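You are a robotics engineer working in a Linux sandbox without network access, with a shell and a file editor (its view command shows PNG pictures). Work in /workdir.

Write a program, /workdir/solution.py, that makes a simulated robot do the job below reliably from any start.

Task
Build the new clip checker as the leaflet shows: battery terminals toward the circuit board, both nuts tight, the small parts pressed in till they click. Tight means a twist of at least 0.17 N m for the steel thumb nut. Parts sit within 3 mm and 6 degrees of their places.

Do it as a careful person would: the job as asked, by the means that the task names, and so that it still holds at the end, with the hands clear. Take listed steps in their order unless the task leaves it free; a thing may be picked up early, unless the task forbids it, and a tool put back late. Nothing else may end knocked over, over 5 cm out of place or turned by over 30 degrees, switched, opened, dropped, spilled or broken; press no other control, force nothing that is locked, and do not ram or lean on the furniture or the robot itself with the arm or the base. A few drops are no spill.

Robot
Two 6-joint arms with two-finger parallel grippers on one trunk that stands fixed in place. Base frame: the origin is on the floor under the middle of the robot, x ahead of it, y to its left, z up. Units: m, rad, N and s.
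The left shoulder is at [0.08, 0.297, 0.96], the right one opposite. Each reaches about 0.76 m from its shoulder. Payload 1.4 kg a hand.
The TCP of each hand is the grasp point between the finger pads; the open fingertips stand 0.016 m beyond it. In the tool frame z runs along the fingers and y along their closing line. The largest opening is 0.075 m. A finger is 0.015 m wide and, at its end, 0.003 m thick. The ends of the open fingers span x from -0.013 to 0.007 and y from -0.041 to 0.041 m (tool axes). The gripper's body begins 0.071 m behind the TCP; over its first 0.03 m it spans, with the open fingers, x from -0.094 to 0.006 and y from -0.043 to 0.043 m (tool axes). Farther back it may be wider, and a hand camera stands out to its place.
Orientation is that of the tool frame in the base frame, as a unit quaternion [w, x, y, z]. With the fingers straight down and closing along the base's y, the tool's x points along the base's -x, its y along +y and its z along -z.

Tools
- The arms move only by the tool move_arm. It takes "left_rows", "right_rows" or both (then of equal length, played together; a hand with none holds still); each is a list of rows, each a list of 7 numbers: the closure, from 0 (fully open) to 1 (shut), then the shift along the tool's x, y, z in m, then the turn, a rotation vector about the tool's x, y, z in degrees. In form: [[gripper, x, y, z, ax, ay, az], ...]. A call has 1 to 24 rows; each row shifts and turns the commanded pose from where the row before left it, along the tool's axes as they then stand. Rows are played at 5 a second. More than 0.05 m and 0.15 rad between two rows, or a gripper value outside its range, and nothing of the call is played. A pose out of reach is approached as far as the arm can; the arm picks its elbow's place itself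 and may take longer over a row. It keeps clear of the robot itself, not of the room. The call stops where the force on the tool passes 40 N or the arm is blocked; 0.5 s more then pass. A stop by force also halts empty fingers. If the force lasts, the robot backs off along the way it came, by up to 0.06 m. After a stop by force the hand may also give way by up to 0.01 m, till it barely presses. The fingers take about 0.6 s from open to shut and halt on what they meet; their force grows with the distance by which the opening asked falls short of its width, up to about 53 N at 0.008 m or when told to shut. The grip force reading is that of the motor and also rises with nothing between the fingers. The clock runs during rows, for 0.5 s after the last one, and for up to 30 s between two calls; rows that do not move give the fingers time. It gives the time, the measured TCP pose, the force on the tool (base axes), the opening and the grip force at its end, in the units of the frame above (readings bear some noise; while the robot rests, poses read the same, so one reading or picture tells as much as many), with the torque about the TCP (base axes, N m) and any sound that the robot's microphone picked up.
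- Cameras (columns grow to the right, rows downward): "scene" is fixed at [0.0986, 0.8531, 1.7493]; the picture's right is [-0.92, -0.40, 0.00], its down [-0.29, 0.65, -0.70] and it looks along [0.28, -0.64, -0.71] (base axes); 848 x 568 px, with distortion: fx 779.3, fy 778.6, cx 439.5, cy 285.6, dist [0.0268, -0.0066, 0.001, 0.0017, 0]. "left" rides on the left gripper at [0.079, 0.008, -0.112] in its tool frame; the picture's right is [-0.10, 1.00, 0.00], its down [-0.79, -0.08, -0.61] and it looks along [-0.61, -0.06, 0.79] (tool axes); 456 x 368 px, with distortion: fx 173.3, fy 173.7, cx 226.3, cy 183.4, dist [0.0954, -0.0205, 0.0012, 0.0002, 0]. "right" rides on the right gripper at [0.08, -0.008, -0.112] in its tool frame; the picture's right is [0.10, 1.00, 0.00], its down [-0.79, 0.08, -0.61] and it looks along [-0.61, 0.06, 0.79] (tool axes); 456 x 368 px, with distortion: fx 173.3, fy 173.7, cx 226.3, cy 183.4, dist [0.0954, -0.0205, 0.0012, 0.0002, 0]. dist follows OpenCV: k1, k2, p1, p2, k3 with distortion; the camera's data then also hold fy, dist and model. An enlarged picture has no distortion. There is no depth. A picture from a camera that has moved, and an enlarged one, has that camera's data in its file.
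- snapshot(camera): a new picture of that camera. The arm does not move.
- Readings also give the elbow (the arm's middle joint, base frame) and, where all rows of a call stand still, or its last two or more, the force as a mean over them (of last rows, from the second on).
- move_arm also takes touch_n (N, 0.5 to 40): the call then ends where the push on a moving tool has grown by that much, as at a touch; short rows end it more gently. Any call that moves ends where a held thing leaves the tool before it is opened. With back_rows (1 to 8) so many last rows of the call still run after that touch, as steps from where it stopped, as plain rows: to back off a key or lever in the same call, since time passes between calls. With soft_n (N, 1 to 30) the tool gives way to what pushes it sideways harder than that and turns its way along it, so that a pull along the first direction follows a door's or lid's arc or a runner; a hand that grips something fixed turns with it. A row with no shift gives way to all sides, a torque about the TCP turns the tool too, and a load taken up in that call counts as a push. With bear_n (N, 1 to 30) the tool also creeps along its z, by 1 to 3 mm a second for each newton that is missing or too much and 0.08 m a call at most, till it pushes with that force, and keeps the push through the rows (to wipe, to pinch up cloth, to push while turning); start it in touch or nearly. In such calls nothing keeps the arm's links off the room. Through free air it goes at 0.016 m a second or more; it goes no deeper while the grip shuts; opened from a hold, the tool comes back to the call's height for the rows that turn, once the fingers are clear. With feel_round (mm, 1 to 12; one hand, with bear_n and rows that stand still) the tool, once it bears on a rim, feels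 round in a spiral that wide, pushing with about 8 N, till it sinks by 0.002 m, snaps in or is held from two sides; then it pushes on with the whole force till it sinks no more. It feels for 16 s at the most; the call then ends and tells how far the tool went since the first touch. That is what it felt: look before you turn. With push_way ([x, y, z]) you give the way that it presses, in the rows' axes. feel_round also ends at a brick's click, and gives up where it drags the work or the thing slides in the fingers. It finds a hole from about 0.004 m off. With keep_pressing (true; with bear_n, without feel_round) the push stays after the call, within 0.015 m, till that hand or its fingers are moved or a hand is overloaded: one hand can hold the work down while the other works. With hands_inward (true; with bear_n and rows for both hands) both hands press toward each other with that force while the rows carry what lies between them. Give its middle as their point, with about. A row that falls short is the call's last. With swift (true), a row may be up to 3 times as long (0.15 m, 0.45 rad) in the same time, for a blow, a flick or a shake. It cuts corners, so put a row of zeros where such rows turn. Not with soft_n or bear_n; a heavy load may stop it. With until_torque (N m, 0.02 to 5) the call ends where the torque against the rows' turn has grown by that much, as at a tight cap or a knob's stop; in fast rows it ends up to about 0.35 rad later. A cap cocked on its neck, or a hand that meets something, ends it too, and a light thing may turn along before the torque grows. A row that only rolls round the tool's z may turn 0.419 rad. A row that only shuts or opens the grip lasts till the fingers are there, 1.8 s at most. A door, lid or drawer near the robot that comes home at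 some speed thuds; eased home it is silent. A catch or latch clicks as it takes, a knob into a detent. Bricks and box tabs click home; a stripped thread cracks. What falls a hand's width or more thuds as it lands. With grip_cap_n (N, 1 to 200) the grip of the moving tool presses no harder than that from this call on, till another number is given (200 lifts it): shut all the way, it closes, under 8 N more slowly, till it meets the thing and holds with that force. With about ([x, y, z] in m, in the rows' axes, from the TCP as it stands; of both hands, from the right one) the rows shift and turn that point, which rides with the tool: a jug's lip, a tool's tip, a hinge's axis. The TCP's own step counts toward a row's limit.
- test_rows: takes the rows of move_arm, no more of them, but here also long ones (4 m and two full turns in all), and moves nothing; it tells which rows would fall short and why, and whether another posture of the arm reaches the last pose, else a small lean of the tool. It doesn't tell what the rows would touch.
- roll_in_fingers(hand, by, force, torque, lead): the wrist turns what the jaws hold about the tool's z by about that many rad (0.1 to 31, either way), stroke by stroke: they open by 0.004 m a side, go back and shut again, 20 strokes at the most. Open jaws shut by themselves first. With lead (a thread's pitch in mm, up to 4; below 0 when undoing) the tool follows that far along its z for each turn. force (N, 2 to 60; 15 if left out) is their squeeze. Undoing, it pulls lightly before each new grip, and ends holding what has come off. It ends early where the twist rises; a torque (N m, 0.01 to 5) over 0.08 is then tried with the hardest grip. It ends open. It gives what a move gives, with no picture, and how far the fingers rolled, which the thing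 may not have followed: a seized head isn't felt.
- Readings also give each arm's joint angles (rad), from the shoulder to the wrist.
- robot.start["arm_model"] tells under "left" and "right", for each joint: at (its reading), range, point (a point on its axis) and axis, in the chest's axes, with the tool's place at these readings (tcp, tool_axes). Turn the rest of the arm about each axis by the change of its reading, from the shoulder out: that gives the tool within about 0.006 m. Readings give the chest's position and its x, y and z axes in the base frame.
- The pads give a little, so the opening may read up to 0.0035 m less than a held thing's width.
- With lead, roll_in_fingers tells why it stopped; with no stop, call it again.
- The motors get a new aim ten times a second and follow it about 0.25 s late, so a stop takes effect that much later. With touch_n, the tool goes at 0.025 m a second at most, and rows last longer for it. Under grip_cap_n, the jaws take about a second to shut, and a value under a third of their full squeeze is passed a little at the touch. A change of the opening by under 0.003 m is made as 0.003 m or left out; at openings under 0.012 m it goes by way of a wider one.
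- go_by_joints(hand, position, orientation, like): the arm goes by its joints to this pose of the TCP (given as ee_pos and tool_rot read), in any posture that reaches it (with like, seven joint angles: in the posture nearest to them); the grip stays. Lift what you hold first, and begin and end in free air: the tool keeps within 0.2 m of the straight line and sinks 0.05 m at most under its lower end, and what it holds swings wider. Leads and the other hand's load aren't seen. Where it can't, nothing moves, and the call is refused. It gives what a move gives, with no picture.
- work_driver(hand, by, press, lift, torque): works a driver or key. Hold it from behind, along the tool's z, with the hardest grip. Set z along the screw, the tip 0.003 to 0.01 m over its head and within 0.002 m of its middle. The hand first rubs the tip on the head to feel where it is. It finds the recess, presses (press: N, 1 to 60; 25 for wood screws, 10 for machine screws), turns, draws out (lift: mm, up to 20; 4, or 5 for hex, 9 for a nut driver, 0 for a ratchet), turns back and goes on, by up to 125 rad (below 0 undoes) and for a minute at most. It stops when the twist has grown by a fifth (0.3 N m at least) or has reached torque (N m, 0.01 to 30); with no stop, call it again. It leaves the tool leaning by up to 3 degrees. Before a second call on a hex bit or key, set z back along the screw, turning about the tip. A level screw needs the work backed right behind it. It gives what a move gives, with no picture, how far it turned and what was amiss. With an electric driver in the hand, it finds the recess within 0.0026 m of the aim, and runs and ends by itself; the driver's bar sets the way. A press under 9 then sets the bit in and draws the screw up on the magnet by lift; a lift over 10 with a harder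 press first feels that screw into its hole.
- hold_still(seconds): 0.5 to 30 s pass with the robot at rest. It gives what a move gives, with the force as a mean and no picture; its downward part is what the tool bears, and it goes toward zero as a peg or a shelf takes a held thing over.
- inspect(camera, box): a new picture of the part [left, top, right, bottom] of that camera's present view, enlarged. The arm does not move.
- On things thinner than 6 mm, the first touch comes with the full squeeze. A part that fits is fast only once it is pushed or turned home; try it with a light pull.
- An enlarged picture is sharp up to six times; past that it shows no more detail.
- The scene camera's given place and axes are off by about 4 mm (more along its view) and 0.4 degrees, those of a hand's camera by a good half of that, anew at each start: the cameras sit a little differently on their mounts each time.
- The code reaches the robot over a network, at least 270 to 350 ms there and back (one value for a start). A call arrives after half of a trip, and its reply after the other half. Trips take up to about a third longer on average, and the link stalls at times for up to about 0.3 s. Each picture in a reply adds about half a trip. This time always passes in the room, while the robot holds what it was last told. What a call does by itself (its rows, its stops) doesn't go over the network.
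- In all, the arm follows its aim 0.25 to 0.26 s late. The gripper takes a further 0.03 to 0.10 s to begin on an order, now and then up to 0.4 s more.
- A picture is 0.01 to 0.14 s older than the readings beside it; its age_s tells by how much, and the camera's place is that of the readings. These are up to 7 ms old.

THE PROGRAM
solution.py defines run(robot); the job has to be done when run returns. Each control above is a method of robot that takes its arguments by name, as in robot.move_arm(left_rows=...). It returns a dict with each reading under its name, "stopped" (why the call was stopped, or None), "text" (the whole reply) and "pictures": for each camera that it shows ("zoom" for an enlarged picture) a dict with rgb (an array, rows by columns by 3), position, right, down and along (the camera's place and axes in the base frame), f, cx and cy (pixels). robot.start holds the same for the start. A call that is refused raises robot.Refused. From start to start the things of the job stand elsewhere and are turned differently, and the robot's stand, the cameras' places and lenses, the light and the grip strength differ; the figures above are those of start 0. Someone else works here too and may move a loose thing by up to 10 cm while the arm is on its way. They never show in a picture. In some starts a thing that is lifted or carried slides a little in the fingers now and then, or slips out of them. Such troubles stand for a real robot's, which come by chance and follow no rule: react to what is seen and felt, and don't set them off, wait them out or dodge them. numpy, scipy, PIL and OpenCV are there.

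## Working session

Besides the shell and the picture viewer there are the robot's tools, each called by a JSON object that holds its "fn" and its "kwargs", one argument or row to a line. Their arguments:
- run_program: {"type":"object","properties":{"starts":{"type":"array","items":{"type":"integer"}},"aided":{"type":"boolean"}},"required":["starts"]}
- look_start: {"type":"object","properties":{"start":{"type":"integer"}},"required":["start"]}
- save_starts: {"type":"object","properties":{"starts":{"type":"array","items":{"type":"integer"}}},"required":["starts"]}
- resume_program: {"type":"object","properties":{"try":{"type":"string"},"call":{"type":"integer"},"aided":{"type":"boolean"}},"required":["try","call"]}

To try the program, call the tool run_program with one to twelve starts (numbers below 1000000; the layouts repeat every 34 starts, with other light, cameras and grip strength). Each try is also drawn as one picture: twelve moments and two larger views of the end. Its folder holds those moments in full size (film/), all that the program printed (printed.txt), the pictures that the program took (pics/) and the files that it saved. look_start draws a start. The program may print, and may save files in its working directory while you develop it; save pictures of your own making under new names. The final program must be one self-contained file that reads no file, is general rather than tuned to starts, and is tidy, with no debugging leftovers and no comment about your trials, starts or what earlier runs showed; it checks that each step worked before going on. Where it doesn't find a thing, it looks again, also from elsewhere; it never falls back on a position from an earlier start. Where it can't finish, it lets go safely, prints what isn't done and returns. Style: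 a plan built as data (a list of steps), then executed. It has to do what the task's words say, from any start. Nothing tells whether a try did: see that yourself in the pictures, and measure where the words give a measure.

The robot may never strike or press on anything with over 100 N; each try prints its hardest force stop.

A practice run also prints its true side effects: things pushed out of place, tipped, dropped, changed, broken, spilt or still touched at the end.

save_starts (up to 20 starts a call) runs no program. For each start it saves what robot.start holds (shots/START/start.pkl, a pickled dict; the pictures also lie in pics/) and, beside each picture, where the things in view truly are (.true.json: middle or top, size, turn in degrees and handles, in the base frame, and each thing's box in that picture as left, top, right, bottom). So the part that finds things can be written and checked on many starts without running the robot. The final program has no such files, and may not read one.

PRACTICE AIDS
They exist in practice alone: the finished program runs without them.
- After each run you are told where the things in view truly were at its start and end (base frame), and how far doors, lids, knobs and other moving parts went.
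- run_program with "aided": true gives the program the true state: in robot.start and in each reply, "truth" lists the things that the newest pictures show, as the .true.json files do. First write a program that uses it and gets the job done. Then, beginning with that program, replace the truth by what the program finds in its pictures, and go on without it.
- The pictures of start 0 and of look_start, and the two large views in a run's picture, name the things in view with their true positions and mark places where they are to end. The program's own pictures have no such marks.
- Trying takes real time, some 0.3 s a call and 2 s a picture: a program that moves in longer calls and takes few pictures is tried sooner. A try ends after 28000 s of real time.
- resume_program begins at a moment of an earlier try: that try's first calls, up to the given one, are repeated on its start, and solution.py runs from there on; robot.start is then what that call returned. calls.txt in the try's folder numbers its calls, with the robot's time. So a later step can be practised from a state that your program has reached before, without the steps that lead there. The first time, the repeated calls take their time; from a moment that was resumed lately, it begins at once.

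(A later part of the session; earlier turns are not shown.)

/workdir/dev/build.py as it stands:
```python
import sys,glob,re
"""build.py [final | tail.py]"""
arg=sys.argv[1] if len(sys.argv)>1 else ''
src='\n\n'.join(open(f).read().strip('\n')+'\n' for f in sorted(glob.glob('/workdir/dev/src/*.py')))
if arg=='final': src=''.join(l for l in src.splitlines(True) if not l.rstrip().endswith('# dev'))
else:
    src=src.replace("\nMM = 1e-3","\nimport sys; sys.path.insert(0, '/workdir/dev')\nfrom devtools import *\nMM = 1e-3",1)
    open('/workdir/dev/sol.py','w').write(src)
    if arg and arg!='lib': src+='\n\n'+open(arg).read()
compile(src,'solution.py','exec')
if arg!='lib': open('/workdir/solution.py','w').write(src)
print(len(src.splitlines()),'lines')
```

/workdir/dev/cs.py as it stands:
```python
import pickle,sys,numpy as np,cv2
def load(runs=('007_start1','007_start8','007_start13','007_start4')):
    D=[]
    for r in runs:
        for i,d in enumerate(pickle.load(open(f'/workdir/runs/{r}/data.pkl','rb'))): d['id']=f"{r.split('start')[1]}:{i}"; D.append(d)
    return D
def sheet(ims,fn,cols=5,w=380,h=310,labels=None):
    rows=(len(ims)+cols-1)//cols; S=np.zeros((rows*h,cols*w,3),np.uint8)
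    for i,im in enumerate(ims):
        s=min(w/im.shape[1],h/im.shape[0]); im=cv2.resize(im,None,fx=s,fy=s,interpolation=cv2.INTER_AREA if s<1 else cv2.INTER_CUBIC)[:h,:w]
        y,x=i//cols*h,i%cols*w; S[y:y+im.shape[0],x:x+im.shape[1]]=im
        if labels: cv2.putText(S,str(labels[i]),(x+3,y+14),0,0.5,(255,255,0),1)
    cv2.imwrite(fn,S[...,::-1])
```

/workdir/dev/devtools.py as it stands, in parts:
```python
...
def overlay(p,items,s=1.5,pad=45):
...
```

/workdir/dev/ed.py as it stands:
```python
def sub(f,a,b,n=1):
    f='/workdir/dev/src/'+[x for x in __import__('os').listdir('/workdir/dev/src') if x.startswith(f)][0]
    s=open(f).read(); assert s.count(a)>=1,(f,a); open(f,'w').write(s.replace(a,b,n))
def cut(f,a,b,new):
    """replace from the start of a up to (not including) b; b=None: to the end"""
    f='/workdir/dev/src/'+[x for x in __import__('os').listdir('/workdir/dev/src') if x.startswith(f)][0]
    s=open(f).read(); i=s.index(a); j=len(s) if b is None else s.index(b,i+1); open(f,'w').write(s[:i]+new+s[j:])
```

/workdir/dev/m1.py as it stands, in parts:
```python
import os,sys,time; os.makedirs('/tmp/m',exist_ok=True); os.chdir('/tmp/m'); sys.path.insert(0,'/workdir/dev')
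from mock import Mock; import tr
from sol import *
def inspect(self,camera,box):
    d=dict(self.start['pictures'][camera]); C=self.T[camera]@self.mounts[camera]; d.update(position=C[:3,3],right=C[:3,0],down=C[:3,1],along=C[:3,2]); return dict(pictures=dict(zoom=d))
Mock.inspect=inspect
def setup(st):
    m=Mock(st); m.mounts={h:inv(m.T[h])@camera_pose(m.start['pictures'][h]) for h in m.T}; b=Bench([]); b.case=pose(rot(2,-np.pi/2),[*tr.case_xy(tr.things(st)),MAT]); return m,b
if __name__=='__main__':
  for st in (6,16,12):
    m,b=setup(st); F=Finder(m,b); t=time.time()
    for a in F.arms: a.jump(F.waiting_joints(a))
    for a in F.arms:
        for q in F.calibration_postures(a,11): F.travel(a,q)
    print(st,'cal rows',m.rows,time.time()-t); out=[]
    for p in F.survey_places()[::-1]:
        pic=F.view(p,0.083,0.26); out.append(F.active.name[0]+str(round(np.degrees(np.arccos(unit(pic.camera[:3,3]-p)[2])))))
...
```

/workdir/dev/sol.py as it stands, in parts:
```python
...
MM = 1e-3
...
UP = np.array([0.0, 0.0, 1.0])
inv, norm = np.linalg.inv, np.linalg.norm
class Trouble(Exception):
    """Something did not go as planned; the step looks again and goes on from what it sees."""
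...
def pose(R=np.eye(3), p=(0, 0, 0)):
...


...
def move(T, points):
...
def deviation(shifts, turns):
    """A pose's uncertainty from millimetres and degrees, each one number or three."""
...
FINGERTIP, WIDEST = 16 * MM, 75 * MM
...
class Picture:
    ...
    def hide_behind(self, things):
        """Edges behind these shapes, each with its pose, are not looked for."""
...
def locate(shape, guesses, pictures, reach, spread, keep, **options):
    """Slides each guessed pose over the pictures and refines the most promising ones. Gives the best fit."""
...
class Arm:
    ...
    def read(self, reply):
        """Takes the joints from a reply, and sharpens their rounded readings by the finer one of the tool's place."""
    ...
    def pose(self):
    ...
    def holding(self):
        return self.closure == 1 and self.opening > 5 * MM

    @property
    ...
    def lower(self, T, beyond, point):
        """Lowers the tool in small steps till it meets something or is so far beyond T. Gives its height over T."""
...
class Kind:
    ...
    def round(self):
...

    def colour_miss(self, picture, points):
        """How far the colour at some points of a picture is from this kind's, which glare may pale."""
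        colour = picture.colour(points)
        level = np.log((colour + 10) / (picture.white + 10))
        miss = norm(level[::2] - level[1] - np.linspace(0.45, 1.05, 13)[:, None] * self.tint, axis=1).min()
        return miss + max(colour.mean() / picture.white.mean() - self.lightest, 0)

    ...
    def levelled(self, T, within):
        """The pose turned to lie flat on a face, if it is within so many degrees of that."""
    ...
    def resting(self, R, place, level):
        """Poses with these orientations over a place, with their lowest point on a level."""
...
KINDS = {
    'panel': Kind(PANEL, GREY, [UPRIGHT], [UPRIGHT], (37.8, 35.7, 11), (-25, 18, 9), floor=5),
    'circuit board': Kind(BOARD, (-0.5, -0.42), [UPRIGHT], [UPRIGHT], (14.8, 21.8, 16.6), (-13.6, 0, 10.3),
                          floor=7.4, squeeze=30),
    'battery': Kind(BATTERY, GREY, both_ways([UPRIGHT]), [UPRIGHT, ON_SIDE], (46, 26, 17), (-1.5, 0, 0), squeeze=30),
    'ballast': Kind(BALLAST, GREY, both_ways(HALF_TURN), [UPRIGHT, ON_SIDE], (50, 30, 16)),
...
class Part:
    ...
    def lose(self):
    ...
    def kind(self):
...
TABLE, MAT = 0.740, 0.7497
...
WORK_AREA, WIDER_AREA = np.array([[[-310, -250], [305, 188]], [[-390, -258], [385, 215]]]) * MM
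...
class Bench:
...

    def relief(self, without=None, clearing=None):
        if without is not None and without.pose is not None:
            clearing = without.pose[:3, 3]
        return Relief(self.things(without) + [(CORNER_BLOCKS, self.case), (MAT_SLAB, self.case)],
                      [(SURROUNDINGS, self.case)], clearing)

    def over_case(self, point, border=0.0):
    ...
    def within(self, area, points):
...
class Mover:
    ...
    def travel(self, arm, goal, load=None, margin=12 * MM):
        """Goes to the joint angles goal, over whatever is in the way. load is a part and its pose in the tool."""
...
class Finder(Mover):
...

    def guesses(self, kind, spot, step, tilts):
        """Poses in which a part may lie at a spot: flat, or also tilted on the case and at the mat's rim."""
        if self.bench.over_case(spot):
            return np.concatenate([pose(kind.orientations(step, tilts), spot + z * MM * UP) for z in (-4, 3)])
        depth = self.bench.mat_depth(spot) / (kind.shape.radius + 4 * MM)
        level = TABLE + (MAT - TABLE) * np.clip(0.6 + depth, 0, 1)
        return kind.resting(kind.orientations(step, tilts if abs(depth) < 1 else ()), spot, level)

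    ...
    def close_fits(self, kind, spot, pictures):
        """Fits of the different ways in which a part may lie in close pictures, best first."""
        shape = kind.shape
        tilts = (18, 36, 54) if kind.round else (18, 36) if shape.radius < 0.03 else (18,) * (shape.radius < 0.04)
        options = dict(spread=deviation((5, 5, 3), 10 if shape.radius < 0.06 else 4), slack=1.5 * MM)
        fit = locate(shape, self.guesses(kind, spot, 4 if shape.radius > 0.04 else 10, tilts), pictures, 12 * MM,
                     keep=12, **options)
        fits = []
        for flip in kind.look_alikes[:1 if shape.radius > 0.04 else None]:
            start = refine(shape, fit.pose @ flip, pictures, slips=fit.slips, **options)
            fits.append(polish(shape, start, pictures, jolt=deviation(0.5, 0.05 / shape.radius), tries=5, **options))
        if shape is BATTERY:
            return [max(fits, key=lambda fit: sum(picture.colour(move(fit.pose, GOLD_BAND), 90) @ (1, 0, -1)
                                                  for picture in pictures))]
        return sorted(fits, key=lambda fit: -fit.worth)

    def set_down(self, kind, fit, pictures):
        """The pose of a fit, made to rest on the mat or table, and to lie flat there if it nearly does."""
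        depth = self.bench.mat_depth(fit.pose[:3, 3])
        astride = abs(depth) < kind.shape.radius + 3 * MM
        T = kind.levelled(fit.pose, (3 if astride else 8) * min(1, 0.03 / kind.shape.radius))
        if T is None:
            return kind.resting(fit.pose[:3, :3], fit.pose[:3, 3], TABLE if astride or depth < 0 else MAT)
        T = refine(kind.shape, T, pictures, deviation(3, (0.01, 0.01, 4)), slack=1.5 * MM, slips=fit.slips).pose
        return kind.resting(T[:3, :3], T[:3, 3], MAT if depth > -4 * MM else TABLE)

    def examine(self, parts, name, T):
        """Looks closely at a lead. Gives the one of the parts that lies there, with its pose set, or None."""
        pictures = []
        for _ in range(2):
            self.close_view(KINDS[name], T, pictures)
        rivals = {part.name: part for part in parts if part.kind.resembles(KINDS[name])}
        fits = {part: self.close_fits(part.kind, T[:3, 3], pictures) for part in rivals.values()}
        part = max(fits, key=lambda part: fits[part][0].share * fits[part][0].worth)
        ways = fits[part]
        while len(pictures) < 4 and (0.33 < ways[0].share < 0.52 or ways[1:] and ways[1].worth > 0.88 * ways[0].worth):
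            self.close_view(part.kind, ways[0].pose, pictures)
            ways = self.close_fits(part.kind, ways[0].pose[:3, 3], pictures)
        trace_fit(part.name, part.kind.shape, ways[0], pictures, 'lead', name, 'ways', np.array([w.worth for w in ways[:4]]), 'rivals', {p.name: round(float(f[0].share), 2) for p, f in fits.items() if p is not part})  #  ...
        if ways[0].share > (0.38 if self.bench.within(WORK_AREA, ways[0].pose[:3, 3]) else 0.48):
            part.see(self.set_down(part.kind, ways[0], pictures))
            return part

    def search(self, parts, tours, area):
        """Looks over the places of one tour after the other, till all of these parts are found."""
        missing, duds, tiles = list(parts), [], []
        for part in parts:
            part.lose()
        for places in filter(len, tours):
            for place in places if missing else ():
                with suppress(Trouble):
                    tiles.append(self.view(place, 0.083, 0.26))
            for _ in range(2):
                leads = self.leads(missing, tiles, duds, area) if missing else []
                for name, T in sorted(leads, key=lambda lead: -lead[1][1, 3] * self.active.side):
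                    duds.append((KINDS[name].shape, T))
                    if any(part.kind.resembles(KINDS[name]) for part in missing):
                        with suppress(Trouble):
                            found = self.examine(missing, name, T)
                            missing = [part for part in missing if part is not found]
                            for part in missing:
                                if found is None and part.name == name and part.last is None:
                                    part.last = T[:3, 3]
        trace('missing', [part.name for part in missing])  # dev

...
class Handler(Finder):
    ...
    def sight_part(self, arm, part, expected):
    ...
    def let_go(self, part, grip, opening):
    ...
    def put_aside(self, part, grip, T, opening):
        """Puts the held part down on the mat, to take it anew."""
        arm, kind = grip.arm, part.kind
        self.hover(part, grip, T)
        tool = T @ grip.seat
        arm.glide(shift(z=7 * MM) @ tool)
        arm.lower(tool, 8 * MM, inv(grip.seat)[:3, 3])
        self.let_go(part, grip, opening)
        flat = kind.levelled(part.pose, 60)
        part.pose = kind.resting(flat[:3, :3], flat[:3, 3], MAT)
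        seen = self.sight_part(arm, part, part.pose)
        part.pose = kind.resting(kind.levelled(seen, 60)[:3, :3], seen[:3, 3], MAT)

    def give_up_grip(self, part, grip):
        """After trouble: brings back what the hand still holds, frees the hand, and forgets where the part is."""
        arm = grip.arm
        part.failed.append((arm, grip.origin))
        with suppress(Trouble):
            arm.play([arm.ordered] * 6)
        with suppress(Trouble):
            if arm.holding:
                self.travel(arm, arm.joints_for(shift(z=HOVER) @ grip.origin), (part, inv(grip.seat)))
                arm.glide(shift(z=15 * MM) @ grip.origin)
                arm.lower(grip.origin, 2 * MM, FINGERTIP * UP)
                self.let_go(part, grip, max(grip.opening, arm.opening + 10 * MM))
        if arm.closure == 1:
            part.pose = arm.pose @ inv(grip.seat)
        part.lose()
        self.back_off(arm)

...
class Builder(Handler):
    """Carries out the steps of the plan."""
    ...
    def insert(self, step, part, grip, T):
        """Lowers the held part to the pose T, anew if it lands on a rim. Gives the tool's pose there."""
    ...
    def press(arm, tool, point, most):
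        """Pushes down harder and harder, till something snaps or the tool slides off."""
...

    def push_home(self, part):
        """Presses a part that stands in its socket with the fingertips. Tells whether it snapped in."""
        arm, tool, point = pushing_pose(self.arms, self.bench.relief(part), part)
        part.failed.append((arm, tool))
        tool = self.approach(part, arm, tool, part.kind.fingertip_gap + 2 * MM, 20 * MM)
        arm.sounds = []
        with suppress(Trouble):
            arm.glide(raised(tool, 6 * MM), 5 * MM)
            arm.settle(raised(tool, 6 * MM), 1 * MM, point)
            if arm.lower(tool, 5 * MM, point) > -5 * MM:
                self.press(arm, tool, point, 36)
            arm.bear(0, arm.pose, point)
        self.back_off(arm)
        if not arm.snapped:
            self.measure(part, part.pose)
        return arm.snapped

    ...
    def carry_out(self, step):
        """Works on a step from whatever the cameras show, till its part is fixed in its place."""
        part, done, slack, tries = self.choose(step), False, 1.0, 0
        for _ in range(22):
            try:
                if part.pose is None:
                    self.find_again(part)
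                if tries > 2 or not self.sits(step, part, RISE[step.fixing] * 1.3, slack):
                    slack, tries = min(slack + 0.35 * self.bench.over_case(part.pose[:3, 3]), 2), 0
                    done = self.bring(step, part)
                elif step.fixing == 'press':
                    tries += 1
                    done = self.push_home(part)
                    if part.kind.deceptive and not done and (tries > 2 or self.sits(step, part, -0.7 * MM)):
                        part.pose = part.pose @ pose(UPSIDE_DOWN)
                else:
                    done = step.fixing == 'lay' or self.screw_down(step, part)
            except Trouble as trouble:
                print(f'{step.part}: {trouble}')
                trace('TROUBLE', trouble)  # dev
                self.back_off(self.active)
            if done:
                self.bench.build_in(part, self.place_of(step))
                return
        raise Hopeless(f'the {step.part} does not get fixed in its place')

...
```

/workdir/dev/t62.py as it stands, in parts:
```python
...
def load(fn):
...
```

```bash
cd /workdir; python3 - <<'E'
import re,glob,numpy as np
vec=lambda s: np.array(s.split(),float)
rows=[]
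for f in sorted(glob.glob('runs/03[2-5]_start*/log.txt')):
    L=open(f).read().split('\n'); 
    for i,l in enumerate(L):
        if 'give False' in l:
            h=None; s=[]
            for m in L[i+1:i+70]:
                if 'give ' in m or 'TROUBLE' in m and not s: break
                a=re.search(r'lower \[([^\]]*)\]',m)
                if a and not s: h=vec(a.group(1))[2]
                a=re.search(r'sight ([a-z ]+) pics .* at \[([^\]]*)\].* moved \[([^\]]*)\]',m)
                if a: s.append((a.group(1),vec(a.group(2)),vec(a.group(3))))
                if len(s)==2: break
            if len(s)==2:
                dr=s[0][1]-s[0][2][:3]
                rows.append((f.split('/')[1],s[0][0],h,np.linalg.norm((dr-s[1][1])[:2]),np.linalg.norm(s[1][2][:2])))
a=np.array([r[2:] for r in rows if r[2] is not None])
print(len(a),'height pct',np.percentile(a[:,0],[0,5,50,95,100]).round(1))
print('dead reckoned',np.percentile(a[:,1],[50,90,97,100]).round(1),'as now',np.percentile(a[:,2],[50,90,97,100]).round(1))
for r in rows:
    if r[3]>7 or r[4]>7 or (r[2] or 0)>2: print(r[0],r[1],r[2],round(r[3],1),round(r[4],1))
E
grep -ho "hardest at [0-9]* N" runs/03*/log.txt | sort | uniq | sort -k3 -n | tail -5; grep -n "^LENS\|^KEY\|^BUZZER" -A2 dev/src/b_shapes.py
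```

```text
149 height pct [-5.9 -3.5 -0.2  5.3 14.8]
dead reckoned [ 2.7  6.3  8.9 21.5] as now [ 2.7  6.2  8.8 21.4]
032_start12 panel 6.23 4.3 5.3
032_start13 relay 4.47 5.1 4.6
032_start13 relay -0.69 7.5 4.2
032_start17 buzzer 13.71 14.3 3.9
032_start17 buzzer 11.22 7.1 6.7
032_start17 buzzer -3.58 7.9 7.9
032_start17 relay 12.04 20.8 9.2
032_start17 relay 14.82 1.8 1.5
032_start6 circuit board 3.16 2.8 1.5
032_start6 red lens 3.65 3.2 5.9
032_start8 green lens 2.46 4.2 3.0
032_start8 orange lens 0.25 7.6 5.3
033_start10 orange lens 4.17 0.5 8.0
033_start12 panel 5.29 4.4 4.5
033_start13 relay 2.51 4.7 5.8
033_start13 red lens 1.12 6.8 7.0
033_start13 green lens 4.56 4.9 4.9
033_start13 orange lens -0.86 10.5 4.7
033_start16 red lens 4.51 3.7 5.2
033_start16 red lens 1.25 3.8 7.9
033_start16 green lens -3.51 21.5 21.4
033_start17 relay 4.8 4.9 4.2
033_start4 green lens 2.78 0.5 6.1
035_start12 red lens 2.05 3.8 3.8
035_start12 orange lens 7.7 1.0 2.0
035_start12 orange lens 3.93 5.4 4.6
035_start12 orange lens 2.39 2.1 0.8
035_start12 orange lens 2.83 1.5 11.4
035_start2 key top -0.77 7.5 7.2
035_start2 red lens 3.23 3.4 0.3
035_start2 green lens 2.5 1.1 8.2
035_start2 green lens 1.98 9.7 2.9
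035_start2 green lens 1.34 2.7 7.6
035_start2 orange lens -1.53 6.2 8.4
035_start3 red lens 5.23 2.6 10.9
035_start3 green lens 4.44 4.0 1.6
035_start3 green lens 2.2 2.9 2.4
035_start3 orange lens 6.28 5.3 11.0
035_start5 ballast 4.23 4.2 4.1
035_start5 orange lens 2.68 1.1 2.1
035_start9 green lens 4.05 4.2 4.8
hardest at 40 N
hardest at 66 N
99:BUZZER = Shape(turned([(0, 0), (7.1, 0), (8, 1), (8, 16), (1.6, 16), (1.6, 16.2), (0, 16.2)], z=-8))
100:KEY = Shape(turned([(0, 0), (8, 0), (9, 1), (9, 16), (8, 17), (0, 17)], z=-8.5))
101:LENS = Shape(turned([(0, 0), (6.1, 0), (7, 0.9), (7, 13.8), (5.8, 16.3), (3.6, 17.4), (0, 18)], z=-9))
102-NUT = Shape(turned([(3.25, 0.8), (4.1, 0), (7, 0), (7, 4), (11.4, 4), (12.2, 5), (12.2, 13), (11.4, 14), (3.25, 14),
103-                    (3.25, 0.8)], z=-7))
```

```bash
cd /workdir; python3 - <<'E'
import re,glob,numpy as np
vec=lambda s: np.array(s.split(),float)
for f in sorted(glob.glob('runs/03[35]_start*/log.txt')):
    L=open(f).read().split('\n'); step=None; seq=[]; held=False
    for i,l in enumerate(L):
        m=re.search(r'STEP \d+ ([a-z ]+?) cpu',l)
        if m: step=m.group(1)
        m=re.search(r'\]\s+press (\d+) \[([^\]]*)\] \[([^\]]*)\]',l)
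        if m:
            n=int(m.group(1))
            if n==8: seq.append(dict(step=step,held='lowered' in ''.join(L[i-3:i]),v=[],s='',t=l.split('s')[0],after=''))
            seq[-1]['v'].append(vec(m.group(2)))
        if 'heard' in l and seq and 'snap' in l and not seq[-1]['after']: seq[-1]['s']='S'
        m=re.search(r'measure .* off \[([^\]]*)\]',l)
        if m and seq and not seq[-1]['after']: seq[-1]['after']=str(vec(m.group(1)).round(1)[:5])
        if 'STEP' in l and seq and not seq[-1]['after']: seq[-1]['after']='-'
    for s in seq:
        if not s['held'] or len(s['v'])>4:
            v=np.array(s['v']); print(f.split('/')[1][:3],f.split('start')[1][:2],s['t'],s['step'][:6],'held' if s['held'] else 'tip',4+4*len(v),s['s'],'z',' '.join('%.0f'%z for z in v[:,2]),'| xy max %.1f'%np.linalg.norm(v[:,:2],axis=1).max(),s['after'])
E
```

```text
033 10 [2460 rocker tip 20 S z -1 -2 -3 -4 | xy max 2.2 -
033 10 [2609 nest tip 24 S z 0 -0 -1 -2 -5 | xy max 3.2 -
033 12 [1006 buzzer tip 24 S z -0 -1 -2 -3 -5 | xy max 2.8 -
033 12 [2545 nest tip 20 S z -1 -2 -3 -5 | xy max 2.3 -
033 13 [863 buzzer tip 16 S z -1 -2 -4 | xy max 0.8 -
033 13 [1144 relay tip 24 S z -1 -2 -3 -4 -7 | xy max 4.7 -
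033 13 [2283 key to tip 36  z -0 -1 -2 -3 -4 -5 -10 -10 | xy max 6.8 [ 0.2 -0.4  0.4  0.3 -0.4]
033 16 [1057 relay tip 24 S z -1 -2 -2 -3 -4 | xy max 2.2 -
033 16 [2280 key to tip 8  z -1 | xy max 2.4 -
033 16 [2671 nest tip 20 S z 0 0 -0 -2 | xy max 2.9 -
033 16 [2962 red le tip 16 S z -2 -3 -4 | xy max 1.1 -
033 16 [3692 orange tip 32 S z -1 -2 -3 -4 -5 -6 -8 | xy max 5.4 
033 17 [1035 buzzer tip 16 S z -3 -4 -6 | xy max 2.6 -
033 17 [2986 key to tip 12 S z 0 -2 | xy max 1.1 -
033 17 [3206 nest tip 16 S z -0 -2 -5 | xy max 3.1 -
033 17 [3593 red le tip 36 S z -0 -2 -4 -5 -8 -9 0 -5 | xy max 6.0 -
033 17 [3970 green  tip 36  z -2 -4 -6 -8 -11 -11 -1 -1 | xy max 9.8 [-0.2 -0.  -0.2 -3.4 -1.1]
033 17 [4031 green  tip 36  z -2 -3 -6 -8 -10 -10 -2 -9 | xy max 15.3 [-0.2 -0.2 -0.1  3.   3.3]
033 17 [4103 green  tip 36 S z -3 -5 -7 -8 -11 -11 -1 3 | xy max 7.1 -
033 17 [4311 orange tip 36  z -4 -7 -9 -11 -14 -3 -9 -2 | xy max 12.4 [-0.   0.5  0.5  0.7 -1.1]
033 17 [4386 orange tip 24 S z -3 -6 -8 -11 -13 | xy max 6.1 
033 4/ [1281 relay tip 20 S z -1 -2 -2 -4 | xy max 2.8 -
033 4/ [2628 rocker tip 20 S z -1 -2 -2 -3 | xy max 1.4 -
033 4/ [2815 nest tip 20 S z 0 -0 -1 -3 | xy max 1.9 -
033 4/ [3260 red le tip 36 S z -2 -3 -3 -4 -5 -8 -11 -12 | xy max 6.6 -
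035 12 [1019 buzzer tip 36  z 14 7 6 5 4 2 2 10 | xy max 36.3 [-0.2 -0.2  0.1  0.3  0.1]
035 12 [1080 buzzer tip 24 S z -1 -1 -2 -3 -6 | xy max 2.8 -
035 12 [2901 nest tip 24 S z -0 -1 -3 -4 -6 | xy max 3.1 -
035 12 [3320 green  tip 32 S z -3 -5 -6 -7 -8 -10 -10 | xy max 4.5 -
035 12 [4188 orange tip 36  z -4 -5 -7 -8 -10 -10 -2 -15 | xy max 10.9 [-1.8 -0.1  0.3 -1.5  1.9]
035 12 [4551 orange tip 12 S z -3 -5 | xy max 1.8 
035 2/ [1034 buzzer tip 32 S z -1 -2 -3 -4 -4 -6 -7 | xy max 3.3 -
035 2/ [2565 nest tip 24 S z -0 -2 -2 -3 -5 | xy max 1.9 -
035 2/ [2771 red le tip 36 S z -2 -4 -4 -5 -6 -8 -9 -14 | xy max 3.1 [-0.2 -1.3 -4.2  0.3 -1. ]
035 2/ [3016 red le tip 12 S z -1 -4 | xy max 2.3 -
035 3/ [1130 buzzer tip 20 S z -1 -2 -3 -4 | xy max 4.1 -
035 3/ [1237 relay tip 20 S z -1 -1 -2 -3 | xy max 2.5 -
035 3/ [2819 red le tip 20 S z -2 -2 -3 -4 | xy max 2.3 -
035 5/ [1415 buzzer tip 36 S z -1 -3 -5 -7 -9 -10 0 -2 | xy max 4.9 -
035 5/ [1548 relay tip 24 S z -2 -4 -6 2 0 | xy max 6.7 -
035 5/ [2830 key to tip 12 S z -3 -5 | xy max 2.9 -
035 5/ [3117 rocker tip 20 S z -1 -2 -3 -5 | xy max 1.7 -
035 5/ [3228 nest tip 20 S z -2 -4 -5 -7 | xy max 4.7 -
035 5/ [3479 red le tip 12 S z -2 -4 | xy max 2.5 -
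035 5/ [3724 green  tip 36  z -4 -7 -8 -10 -1 -13 -16 -19 | xy max 20.7 [-0.2 -0.2  0.2 -1.9  4.4]
035 5/ [3806 green  tip 16 S z -3 -5 -12 | xy max 16.5 -
035 5/ [4600 orange tip 12  z -7 -16 | xy max 6.8 [ 0.  -0.1 -0.7  0.6 -0.3]
035 5/ [4660 orange tip 20 S z -4 -6 -8 -1 | xy max 3.9 
035 9/ [1106 relay tip 20 S z -0 -2 -2 -4 | xy max 2.9 -
035 9/ [2550 red le tip 20 S z -2 -3 -4 -5 | xy max 1.9 -
035 9/ [2750 green  tip 16 S z -2 -2 -4 | xy max 2.1 -
035 9/ [3005 orange tip 36  z -1 -3 -3 -4 -7 -7 -8 -1 | xy max 2.9 [-0.6  0.4  0.2 -1.6  1.1]
035 9/ [3059 orange tip 16 S z -1 -2 -5 | xy max 2.6 
```

```bash
cd /workdir/dev; cat > e70.py <<'E'
from ed import *
sub('d_','''        return self.closure == 1 and self.opening > 5 * MM
''','''        """Whether something keeps the fingers farther apart than they are ordered to be."""
        return self.opening - (1 - self.closure) * WIDEST > 3.5 * MM
''')
sub('i_','''        arm.lower(tool, 8 * MM, inv(grip.seat)[:3, 3])
        self.let_go(part, grip, opening)
        flat = kind.levelled(part.pose, 60)
        part.pose = kind.resting(flat[:3, :3], flat[:3, 3], MAT)
        seen = self.sight_part(arm, part, part.pose)
        part.pose = kind.resting(kind.levelled(seen, 60)[:3, :3], seen[:3, 3], MAT)
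''','''        if arm.lower(tool, 8 * MM, inv(grip.seat)[:3, 3]) > 9 * MM:
            part.failed.append((arm, tool))
            for other in self.bench.neighbours(part, T[:3, 3]):
                other.lose()
            raise Trouble(f'something lies where the {part.name} was to be put down')
        self.let_go(part, grip, opening)
        flat = kind.levelled(part.pose, 60)
        part.pose = kind.resting(flat[:3, :3], flat[:3, 3], MAT)
        seen = self.sight_part(arm, part, part.pose)
        part.pose = kind.resting(kind.levelled(seen, 60)[:3, :3], (seen + part.pose)[:3, 3] / 2, MAT)
''')
sub('e_','''    def relief(self, without''','''    def neighbours(self, part, point):
        """The other loose parts that someone may have pushed to a point."""
        return [other for other in self.parts if other is not part and other.pose is not None
                and norm(other.pose[:3, 3] - point) < 0.11 + other.kind.shape.radius + part.kind.shape.radius]

    def relief(self, without''')
sub('j_','''    def push_home(self, part):''','''    def push_home(self, part, most):''')
sub('j_','self.press(arm, tool, point, 36)','self.press(arm, tool, point, most)')
sub('j_','done = self.push_home(part)','done = self.push_home(part, 28 if tries == 1 else 36)')
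E
PYTHONPATH=. python3 e70.py; cat devtools.py | head -90; cat t62.py | head -30
```

```text
"""hooks for lines tagged # dev"""
import os,pickle,time,numpy as np,cv2
np.set_printoptions(precision=2,suppress=True,linewidth=250)
STATE=dict(clock=0,calls=0,pics=0,fits=0,t0=time.time(),last=None)
def trace(*a):
    with open('log.txt','a') as f: print(f"[{STATE['clock']:.0f}s c{STATE['calls']}]",*[round(float(x),4) if isinstance(x,(float,np.floating)) else x for x in a],file=f)
def trace_call(arm,reply):
    STATE['clock']=reply['clock']; STATE['last']=reply
    extra=[l for l in reply['text'].split('\n') if not l.startswith(('clock','left','right','chest'))]
    if extra or reply['stopped']: trace('  TEXT',extra,reply['stopped'])
def trace_picture(arm,p):
    STATE['pics']+=1; p.number=STATE['pics']; p.arm=arm.name
    os.makedirs('seen',exist_ok=True)
    pickle.dump(dict(rgb=p.rgb,f=p.f,centre=p.centre,camera=p.camera,tool=arm.pose,opening=arm.opening,arm=arm.name,white=arm.white,joints=arm.joints,ordered=arm.ordered),open(f'seen/{p.number}.pkl','wb'))
def overlay(p,items,s=1.5,pad=45):
    im=cv2.resize((255*(p.rgb/255.)**0.7).astype(np.uint8),None,fx=s,fy=s,interpolation=cv2.INTER_CUBIC); allpx=[]
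    for k,(sh,T) in enumerate(items):
        px=p.outline(sh,T,4.0)[1]; allpx.append(px)
        for x,y in ((px+0.5)*s-0.5).round().astype(int): im[y:y+2,x:x+2]=[(255,0,255),(255,255,0),(0,255,0)][k%3]
    px=np.concatenate(allpx)*s
    if pad and len(px):
        lo=np.maximum(px.min(0)-pad*s,0).astype(int); hi=(px.max(0)+pad*s).astype(int); im=im[lo[1]:hi[1],lo[0]:hi[0]]
    return im
def trace_fit(tag,shape,fit,pictures,*more):
    STATE['fits']+=1; os.makedirs('fits',exist_ok=True); T=fit.pose
    trace(f"fit{STATE['fits']}",tag,'pics',[p.number for p in pictures],f'share {fit.share:.2f} len {fit.length:.0f} at',(T[:3,3]*1e3).round(1),f'tilt {np.degrees(np.arccos(np.clip(T[2,2],-1,1))):.1f}',*more)
    for k,p in enumerate(pictures): cv2.imwrite(f"fits/{STATE['fits']}_{k}.jpg",overlay(p,[(shape,T)])[...,::-1],[1,93])
MATCHES=[]
def trace_match(name,fit,miss,pictures): pass
def start_no(): return int(os.getcwd().split('start')[-1].split('_')[0])
class Counted:
    def __init__(s,r):
        s.r=r; s.start=r.start; s.Refused=r.Refused; fn=f'/workdir/cache/pics{start_no()}.pkl'
        if {'left','right'}<=set(r.start.get('pictures',{})): pickle.dump(r.start['pictures'],open(fn,'wb'))
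        else: s.start=dict(r.start,pictures=pickle.load(open(fn,'rb')) if os.path.exists(fn) else pickle.load(open(f'/workdir/shots/{start_no()}/start.pkl','rb'))['pictures'])
    def __getattr__(s,n):
        f=getattr(s.r,n)
        def g(**k): STATE['calls']+=1; return f(**k)
        return g
def save_state(F,fn):
    pickle.dump(dict(case=F.bench.case,white={a.name:a.white for a in F.arms},arms={a.name:(a.faults,a.eye) for a in F.arms},parts=[(p.name,p.pose) for p in F.bench.parts],lofts=F.bench.assembly.lofts,seats=F.bench.seats,
        live={a.name:(a.ordered,a.in_step,a.closure,a.squeeze) for a in F.arms},active=F.active and F.active.name,calls=STATE['calls'],step=STATE.get('step')),open(fn,'wb'))
def load_state(F,fn,live=False):
    S=pickle.load(open(fn,'rb')); b=F.bench; b.case=S['case']; P=type(b.parts[0])
    b.parts=[P(n,T) for n,T in S['parts']]
    if 'lofts' in S: b.assembly=type(b.assembly)(*S['lofts']); b.seats=S['seats']
    for a in F.arms:
        a.faults,a.eye=S['arms'][a.name]; a.white=S['white'][a.name]
        if live:
            a.ordered,a.in_step,a.closure,a.squeeze=S['live'][a.name]
            if S['active']==a.name: F.active=a
        else: a.jump(F.waiting_joints(a)); a.open_to(0.075)
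    return S
def checkpoint(F,k): STATE['step']=k; os.makedirs('state',exist_ok=True); save_state(F,f'state/{k}.pkl')
def resume(F,where):
    run,k=where; S=load_state(F,f'/workdir/runs/{run}/state/{k}.pkl',True); STATE['calls']=S['calls']; return k
"""best possible clearance for gripping a part behind the case"""
from sv import *
from scipy.spatial import cKDTree
def load(fn):
    S=pickle.load(open(fn,'rb')); b=Bench([Part(n,T) for n,T in S['parts']]); b.case=S['case']
    if 'lofts' in S: b.assembly=Shape(*S['lofts']); b.seats=S['seats']
    st=pickle.load(open('/workdir/shots/0/start.pkl','rb')); R=type('R',(),dict(start=st)); arms=[Arm(R,n) for n in('left','right')]
    for a in arms: a.faults,a.eye=S['arms'][a.name]
    return b,arms
def built(b,upto):
    F=Builder.__new__(Builder); F.bench=b
    for s in PLAN[:upto]:
        if s.part in [p.name for p in b.parts]: b.build_in(F.choose(s),F.place_of(s))
if __name__=='__main__':
  for fn,name,upto in (('/workdir/runs/033_start12/state/11.pkl','red lens',0),('/workdir/dry/5.pkl','orange lens',13)):
    b,arms=load(fn); built(b,upto); part=[p for p in b.parts if p.name==name][0]; T=part.pose
    print(name,'in case frame',move(inv(b.case),T[:3,3])*1e3,'axis',T[:3,2],'at',T[:3,3])
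    rel=b.relief(part); c=rel.cells(T[:3,3]); ij=grid(np.arange(c[0]-170,c[0]+100),np.arange(c[1]-130,c[1]+130)); h=rel.exact[tuple(ij.T)]
    P=np.c_[rel.CORNER+ij*MM,h][h>MAT+1e-3]; P=np.concatenate([np.c_[P[:,:2],np.maximum(P[:,2]-d,MAT)] for d in np.arange(0,0.05,0.002)]); tree=cKDTree(np.unique(P,axis=0))
    T=T@pose(rot(2,np.arctan2(T[2,1],T[2,0]))); seats,widths,flaws=grips(part.kind); alike=pose(part.kind.symmetry)
    for sw in (0,-15,15,-30,30,-45,45):
        poses=nudge(T,np.r_[0,0,0,0,0,sw*DEG])@alike; tools=(poses[:,None]@seats).reshape(-1,4,4); w=np.tile(widths,len(alike)); fl=np.tile(flaws,len(alike))
        ok=(tools[:,2,2]<-0.55)&(abs(tools[:,2,1])<0.55)
        for arm in arms:
            for lee in (0.05,0.0):
                k=np.nonzero(ok)[0]; k=k[arm.leeway(tools[k])>lee]
                if not len(k): continue
                res=[]
                for ww in np.unique(w[k]):
                    kk=k[w[k]==ww]; pts=np.concatenate(hand_points(round(ww/MM)+6)); X=move(tools[kk],pts); keep=X[...,2].min(1)>MAT-0.001; kk=kk[keep]; X=X[keep]
```

```bash
cd /workdir/dev; cat > e71.py <<'E'
from ed import *
sub('i_','''            if arm.holding:
                self.travel(''','''            if arm.closure == 1 and arm.holding:
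                self.travel(''')
sub('g_','''    def guesses(self, kind, spot, step, tilts):
        """Poses in which a part may lie at a spot: flat, or also tilted on the case and at the mat's rim."""
        if self.bench.over_case(spot):
''','''    def guesses(self, kind, spot, step, tilts, perched=False):
        """Poses in which a part may lie at a spot: flat, or also tilted if it is on something or at the mat's rim."""
        if perched or self.bench.over_case(spot):
''')
sub('g_','''        fit = locate(shape, self.guesses(kind, spot, 4 if shape.radius > 0.04 else 10, tilts), pictures, 12 * MM,
                     keep=12, **options)
        fits = []
''','''        step, fits = 4 if shape.radius > 0.04 else 10, []
        fit = locate(shape, self.guesses(kind, spot, step, tilts), pictures, 12 * MM, keep=12, **options)
        if fit.share < 0.4 and kind.perches(spot) and not self.bench.over_case(spot):
            perched = locate(shape, self.guesses(kind, spot, step, tilts, True), pictures, 12 * MM, keep=12, **options)
            fit = perched if perched.share > 0.45 else fit
''')
sub('g_','''        """The pose of a fit, made to rest on the mat or table, and to lie flat there if it nearly does."""
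''','''        """The pose of a fit, made to rest on the mat or table, and to lie flat there, if it nearly does."""
        if fit.share > 0.45 and move(fit.pose, kind.shape.points)[:, 2].min() > MAT + 8 * MM:
            return fit.pose
''')
sub('g_','''        if ways[0].share > (0.38 if self.bench.within(WORK_AREA, ways[0].pose[:3, 3]) else 0.48):
''','''        place = ways[0].pose[:3, 3]
        if ways[0].share > (0.38 if self.bench.within(WORK_AREA, place) else 0.48) and self.bench.within(
                WIDER_AREA, place):
''')
sub('e_','''    def colour_miss(''','''    def perches(self, middle):
        """Whether a part with its middle there is too high to lie flat on the mat."""
        return middle[2] > MAT - self.shape.low.max() + 4 * MM

    def colour_miss(''')
E
PYTHONPATH=. python3 e71.py; python3 build.py lib; cat sv.py | head -30; python3 - <<'E'
import sys; sys.path.insert(0,'/workdir/dev')
from sol import *
for n,k in KINDS.items(): print(n,(k.shape.low*1e3).round(1),(k.shape.high*1e3).round(1),round(k.shape.radius*1e3,1))
E
```

```text
2228 lines
"""survey data helpers"""
import pickle,glob,sys,time,os
os.environ.setdefault('OMP_NUM_THREADS','1'); os.environ.setdefault('OPENBLAS_NUM_THREADS','1')
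os.makedirs('/tmp/m',exist_ok=True); os.chdir('/tmp/m'); sys.path.insert(0,'/workdir/dev')
from sol import *
import tr
from cs import sheet
NAMES={'ballast block':'ballast','block battery':'battery','circuit board':'circuit board','checker panel':'panel','plug-in relay':'relay','buzzer':'buzzer','test nest':'nest','rocker unit':'rocker','test key top':'key top','orange lamp lens':'orange lens','green lamp lens':'green lens','red lamp lens':'red lens','steel thumb nut':'nut'}
RUNS={int(r.split('start')[1]):r for r in sorted(glob.glob('/workdir/runs/01[01]_start*')) if os.path.exists(r+'/survey.pkl')}
def seen(run,n,white=None):
    d=pickle.load(open(f'{run}/seen/{n}.pkl','rb')); p=Picture(d['rgb'],d['f'],d['centre'],d['camera'],white[d['arm']] if white else d['white']); p.number=n; p.arm=d['arm']; p.tool=d['tool']; p.opening=d['opening']
    p.hand=(fingers(d['opening']),d['tool'])
    return p
def truth(st,case):
    M=case@inv(pose(rot(2,-np.pi/2),[*tr.case_xy(tr.things(st)),MAT]))
    return [(NAMES[t['name']],move(M,np.array(t['centre'],float)),t) for t in tr.parts(st)]
def survey(st):
    S=pickle.load(open(RUNS[st]+'/survey.pkl','rb'))
    return S,[seen(RUNS[st],n,S['white']) for n in range(S['first'],S['last']+1)],truth(st,S['case'])
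panel [-80. -60.   0.] [80.  60.  14.6] 100.1
circuit board [-28. -44.   0.] [28.  44.  18.6] 52.2
battery [-24.5 -13.   -8.5] [24.5 13.   8.5] 28.8
ballast [-25. -15.  -8.] [25. 15.  8.] 30.0
nest [-15.  -14.  -11.3] [15.  14.  11.3] 23.4
nut [-12.2 -12.2  -7. ] [12.2 12.2  7. ] 13.6
rocker [-11.   -7.5  -9. ] [11.   7.5  8.8] 15.5
relay [-7.5 -9.5 -9. ] [7.5 9.5 9. ] 15.1
key top [-9.  -9.  -8.5] [9.  9.  8.5] 11.7
buzzer [-8. -8. -8.] [8.  8.  8.2] 11.3
red lens [-7. -7. -9.] [7. 7. 9.] 10.9
green lens [-7. -7. -9.] [7. 7. 9.] 10.9
orange lens [-7. -7. -9.] [7. 7. 9.] 10.9
```

```bash
cd /workdir/dev; cat > t70.py <<'E'
from t62 import *
run='/workdir/runs/035_start7'
b,arms=load(run+'/state/1.pkl'); F=Builder.__new__(Builder); F.bench=b; F.arms=arms
for pics,spot in (([94,95],[285.13,53.6,771.35]),([208,209],[282.91,58.68,771.81]),([227,228,229,230],[279.37,53.8,771.5]),([287,288],[282.88,57.72,772.57]),([374,375],[281.29,56.11,765.27]),([326,327],[654.97,143.17,770])):
    P=[seen(run,n) for n in pics]
    for p in P: p.hide_behind([p.hand])
    t=time.time(); k=KINDS['ballast']; f=F.close_fits(k,np.array(spot)*MM,P)[0]; T=F.set_down(k,f,P)
    print(pics,round(f.share,2),f.pose[:3,3]*1e3,T[:3,3]*1e3,f.pose[2,:3],round(time.time()-t,1))
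E
python3 t70.py
```

```text
[94, 95] 0.26 [283.24  56.21 760.83] [283.24  56.21 763.1 ] [-0.21  0.04  0.98] 0.9
[208, 209] 0.3 [284.17  52.9  765.34] [284.17  52.9  763.88] [-0.24 -0.04  0.97] 0.8
[227, 228, 229, 230] 0.22 [284.32  52.06 759.06] [284.41  51.71 757.7 ] [-0.02  0.08  1.  ] 1.7
[287, 288] 0.31 [284.5   57.72 760.68] [284.5   57.72 761.11] [-0.14  0.    0.99] 0.9
[374, 375] 0.27 [280.57  51.02 765.86] [280.65  52.01 757.7 ] [-0.03 -0.04  1.  ] 0.9
[326, 327] 0.41 [654.15 141.9  766.92] [654.15 141.9  759.47] [0.14 0.97 0.2 ] 0.9
```

```bash
cd /workdir/dev; cat > t70.py <<'E'
from t62 import *
run='/workdir/runs/035_start7'
b,arms=load(run+'/state/1.pkl'); F=Builder.__new__(Builder); F.bench=b; F.arms=arms
ims=[]
for pics,spot in (([94,95],[285.13,53.6,771.35]),([208,209],[282.91,58.68,771.81]),([287,288],[282.88,57.72,772.57])):
    P=[seen(run,n) for n in pics]
    for p in P: p.hide_behind([p.hand])
    k=KINDS['ballast']; spot=np.array(spot)*MM
    for dz in (0,5,10):
        f=locate(k.shape,F.guesses(k,spot+dz*MM*UP,10,(18,),True),P,12*MM,keep=12,spread=deviation((5,5,3),10),slack=1.5*MM)
        print(pics,dz,k.perches(spot),b.over_case(spot),round(f.share,2),f.pose[:3,3]*1e3,f.pose[2,:3])
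    ims+=[overlay(p,[(k.shape,f.pose)],1.0,60) for p in P]
H=max(i.shape[0] for i in ims); cv2.imwrite('/workdir/dev/v.png',np.hstack([np.pad(i,((0,H-i.shape[0]),(0,4),(0,0))) for i in ims[:4]])[...,::-1])
E
python3 t70.py
```

```text
[94, 95] 0 True False 0.33 [286.99  53.06 774.33] [-0.44 -0.02  0.9 ]
[94, 95] 5 True False 0.33 [278.73  52.15 777.06] [-0.38 -0.02  0.93]
[94, 95] 10 True False 0.31 [279.68  51.38 779.66] [-0.42 -0.02  0.91]
[208, 209] 0 True False 0.39 [279.98  56.68 778.53] [-0.5   0.06  0.87]
[208, 209] 5 True False 0.39 [279.86  56.72 778.95] [-0.5   0.06  0.87]
[208, 209] 10 True False 0.36 [279.39  56.   777.72] [-0.49  0.05  0.87]
[287, 288] 0 True False 0.32 [282.09  54.31 770.34] [-0.24  0.03  0.97]
[287, 288] 5 True False 0.31 [278.58  50.18 775.45] [-0.38 -0.03  0.93]
[287, 288] 10 True False 0.32 [278.23  49.29 776.61] [-0.39 -0.03  0.92]
```

View /workdir/dev/v.png

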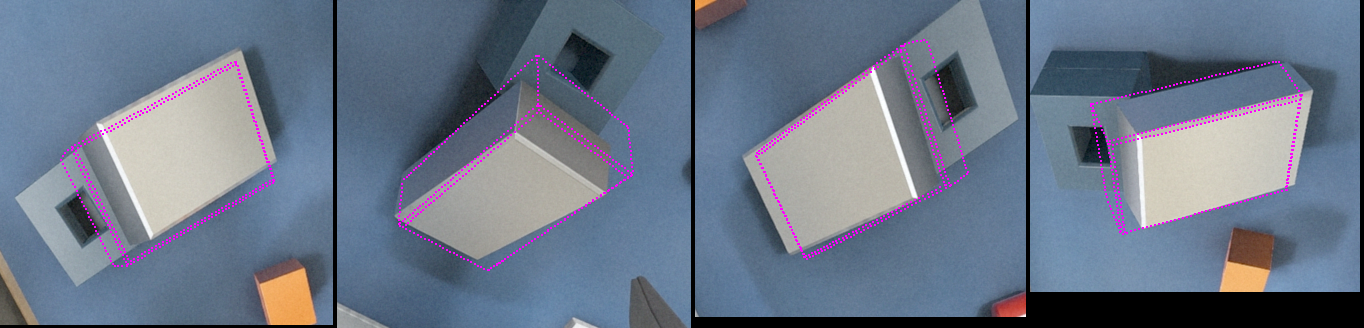

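```bash
cd /workdir/dev; cat > e72.py <<'E'
from ed import *
sub('g_','''            perched = locate(shape, self.guesses(kind, spot, step, tilts, True), pictures, 12 * MM, keep=12, **options)
''','''            guesses = self.guesses(kind, spot, step, (12, 24, 36, 48), True)
            perched = locate(shape, guesses, pictures, 12 * MM, keep=20, **options)
''')
E
PYTHONPATH=. python3 e72.py; python3 build.py lib; cat > t70.py <<'E'
from t62 import *
run='/workdir/runs/035_start7'
b,arms=load(run+'/state/1.pkl'); F=Builder.__new__(Builder); F.bench=b; F.arms=arms
for pics,spot in (([94,95],[285.13,53.6,771.35]),([208,209],[282.91,58.68,771.81]),([227,228,229,230],[279.37,53.8,771.5]),([287,288],[282.88,57.72,772.57]),([374,375],[281.29,56.11,765.27]),([326,327],[654.97,143.17,770])):
    P=[seen(run,n) for n in pics]
    for p in P: p.hide_behind([p.hand])
    t=time.time(); k=KINDS['ballast']; f=F.close_fits(k,np.array(spot)*MM,P)[0]; T=F.set_down(k,f,P)
    print(pics,round(f.share,2),f.pose[:3,3]*1e3,T[:3,3]*1e3,f.pose[2,:3],round(time.time()-t,1))
    if pics[0]==94: pickle.dump(T,open('/tmp/lean.pkl','wb'))
E
python3 t70.py
```

```text
2229 lines
[94, 95] 0.62 [284.47  55.46 769.  ] [284.47  55.46 769.8 ] [-0.55 -0.    0.83] 1.5
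[208, 209] 0.68 [284.89  53.36 766.93] [284.89  53.36 769.69] [-0.55 -0.    0.84] 1.4
[227, 228, 229, 230] 0.57 [284.64  53.46 770.5 ] [284.64  53.46 769.97] [-0.56 -0.01  0.83] 2.3
[287, 288] 0.62 [285.04  55.51 769.15] [285.04  55.51 769.76] [-0.55 -0.    0.83] 1.3
[374, 375] 0.62 [284.81  54.79 768.48] [284.81  54.79 769.8 ] [-0.55 -0.01  0.83] 1.3
[326, 327] 0.41 [654.15 141.9  766.92] [654.15 141.9  759.47] [0.14 0.97 0.2 ] 1.3
```

```bash
cd /workdir/dev; cat > e73.py <<'E'
from ed import *
sub('g_','if fit.share < 0.4 and kind.perches(spot)','if fit.share < 0.48 and kind.perches(spot)')
sub('g_','fit = perched if perched.share > 0.45 else fit','fit = perched if perched.share > max(fit.share + 0.1, 0.45) else fit')
sub('g_','''        place = ways[0].pose[:3, 3]
        if ways[0].share > (0.38 if self.bench.within(WORK_AREA, place) else 0.48) and self.bench.within(
                WIDER_AREA, place):
''','''        likely, possible = (self.bench.within(area, ways[0].pose[:3, 3]) for area in (WORK_AREA, WIDER_AREA))
        if possible and ways[0].share > (0.38 if likely else 0.48):
''')
sub('j_','''            part.lose()
            raise Trouble(f'there is no way''','''            part.lose()
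            part.last = part.last if self.bench.over_case(part.last) else None
            raise Trouble(f'there is no way''')
E
PYTHONPATH=. python3 e73.py; python3 build.py lib; python3 unused.py; time python3 m2.py 7 3 2>&1 | tail -8
```

```text
2229 lines
once: ['*']
long [1218, 1382, 1449, 1814, 1844, 1904, 2028, 2038, 2046, 2051, 2108]
True
7 batter 143r 1s | ballas 325r 15s | circui 164r 0s | buzzer 147r 1s | relay 132r 1s | panel 173r 1s | nut 335r 2s | nut 398r 2s | key to 165r 1s | rocker 124r 0s | nest 129r 1s | red le 429r 11s | green  278r 6s | orange 508r 11s
3 batter 149r 1s | ballas 153r 1s | circui 171r 0s | buzzer 150r 1s | relay 119r 0s | panel 136r 0s | nut 344r 2s | nut 429r 2s | key to 132r 1s | rocker 165r 0s | nest 125r 0s | red le 346r 6s | green  440r 11s | orange 349r 6s
real	1m25.188s
user	1m23.170s
sys	0m1.823s
```

```bash
cd /workdir/dev; cat unused.py | head -20; python3 build.py final; python3 unused.py; cp -r src src_036; tail -1 x_build.py; python3 build.py x_build.py
```

```text
import ast,re,collections
src=open('/workdir/solution.py').read(); t=ast.parse(src)
words=collections.Counter(re.findall(r'[A-Za-z_]\w*',src))
names=set()
for n in ast.walk(t):
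    if isinstance(n,(ast.FunctionDef,ast.ClassDef)): names.add(n.name)
    if isinstance(n,ast.alias): names.add((n.asname or n.name).split('.')[0])
    if isinstance(n,ast.Attribute) and isinstance(n.ctx,ast.Store): names.add(n.attr)
for n in t.body:
    if isinstance(n,ast.Assign):
        names|={m.id for tg in n.targets for m in ast.walk(tg) if isinstance(m,ast.Name)}
print('once:',[n for n in names if words[n]<2])
for f in ast.walk(t):
    if isinstance(f,ast.FunctionDef):
        st={m.id for m in ast.walk(f) if isinstance(m,ast.Name) and isinstance(m.ctx,ast.Store)}|{a.arg for a in f.args.args}
        ld={m.id for m in ast.walk(f) if isinstance(m,ast.Name) and isinstance(m.ctx,ast.Load)}
        if st-ld-{'_','self'}: print(f.name,st-ld-{'_','self'})
print('long',[i+1 for i,l in enumerate(src.splitlines()) if len(l)>120]); print('trace' in src)
2197 lines
once: ['run']
long []
True
RESUME=None; STEPS=range(14); CACHE=False
2249 lines
```

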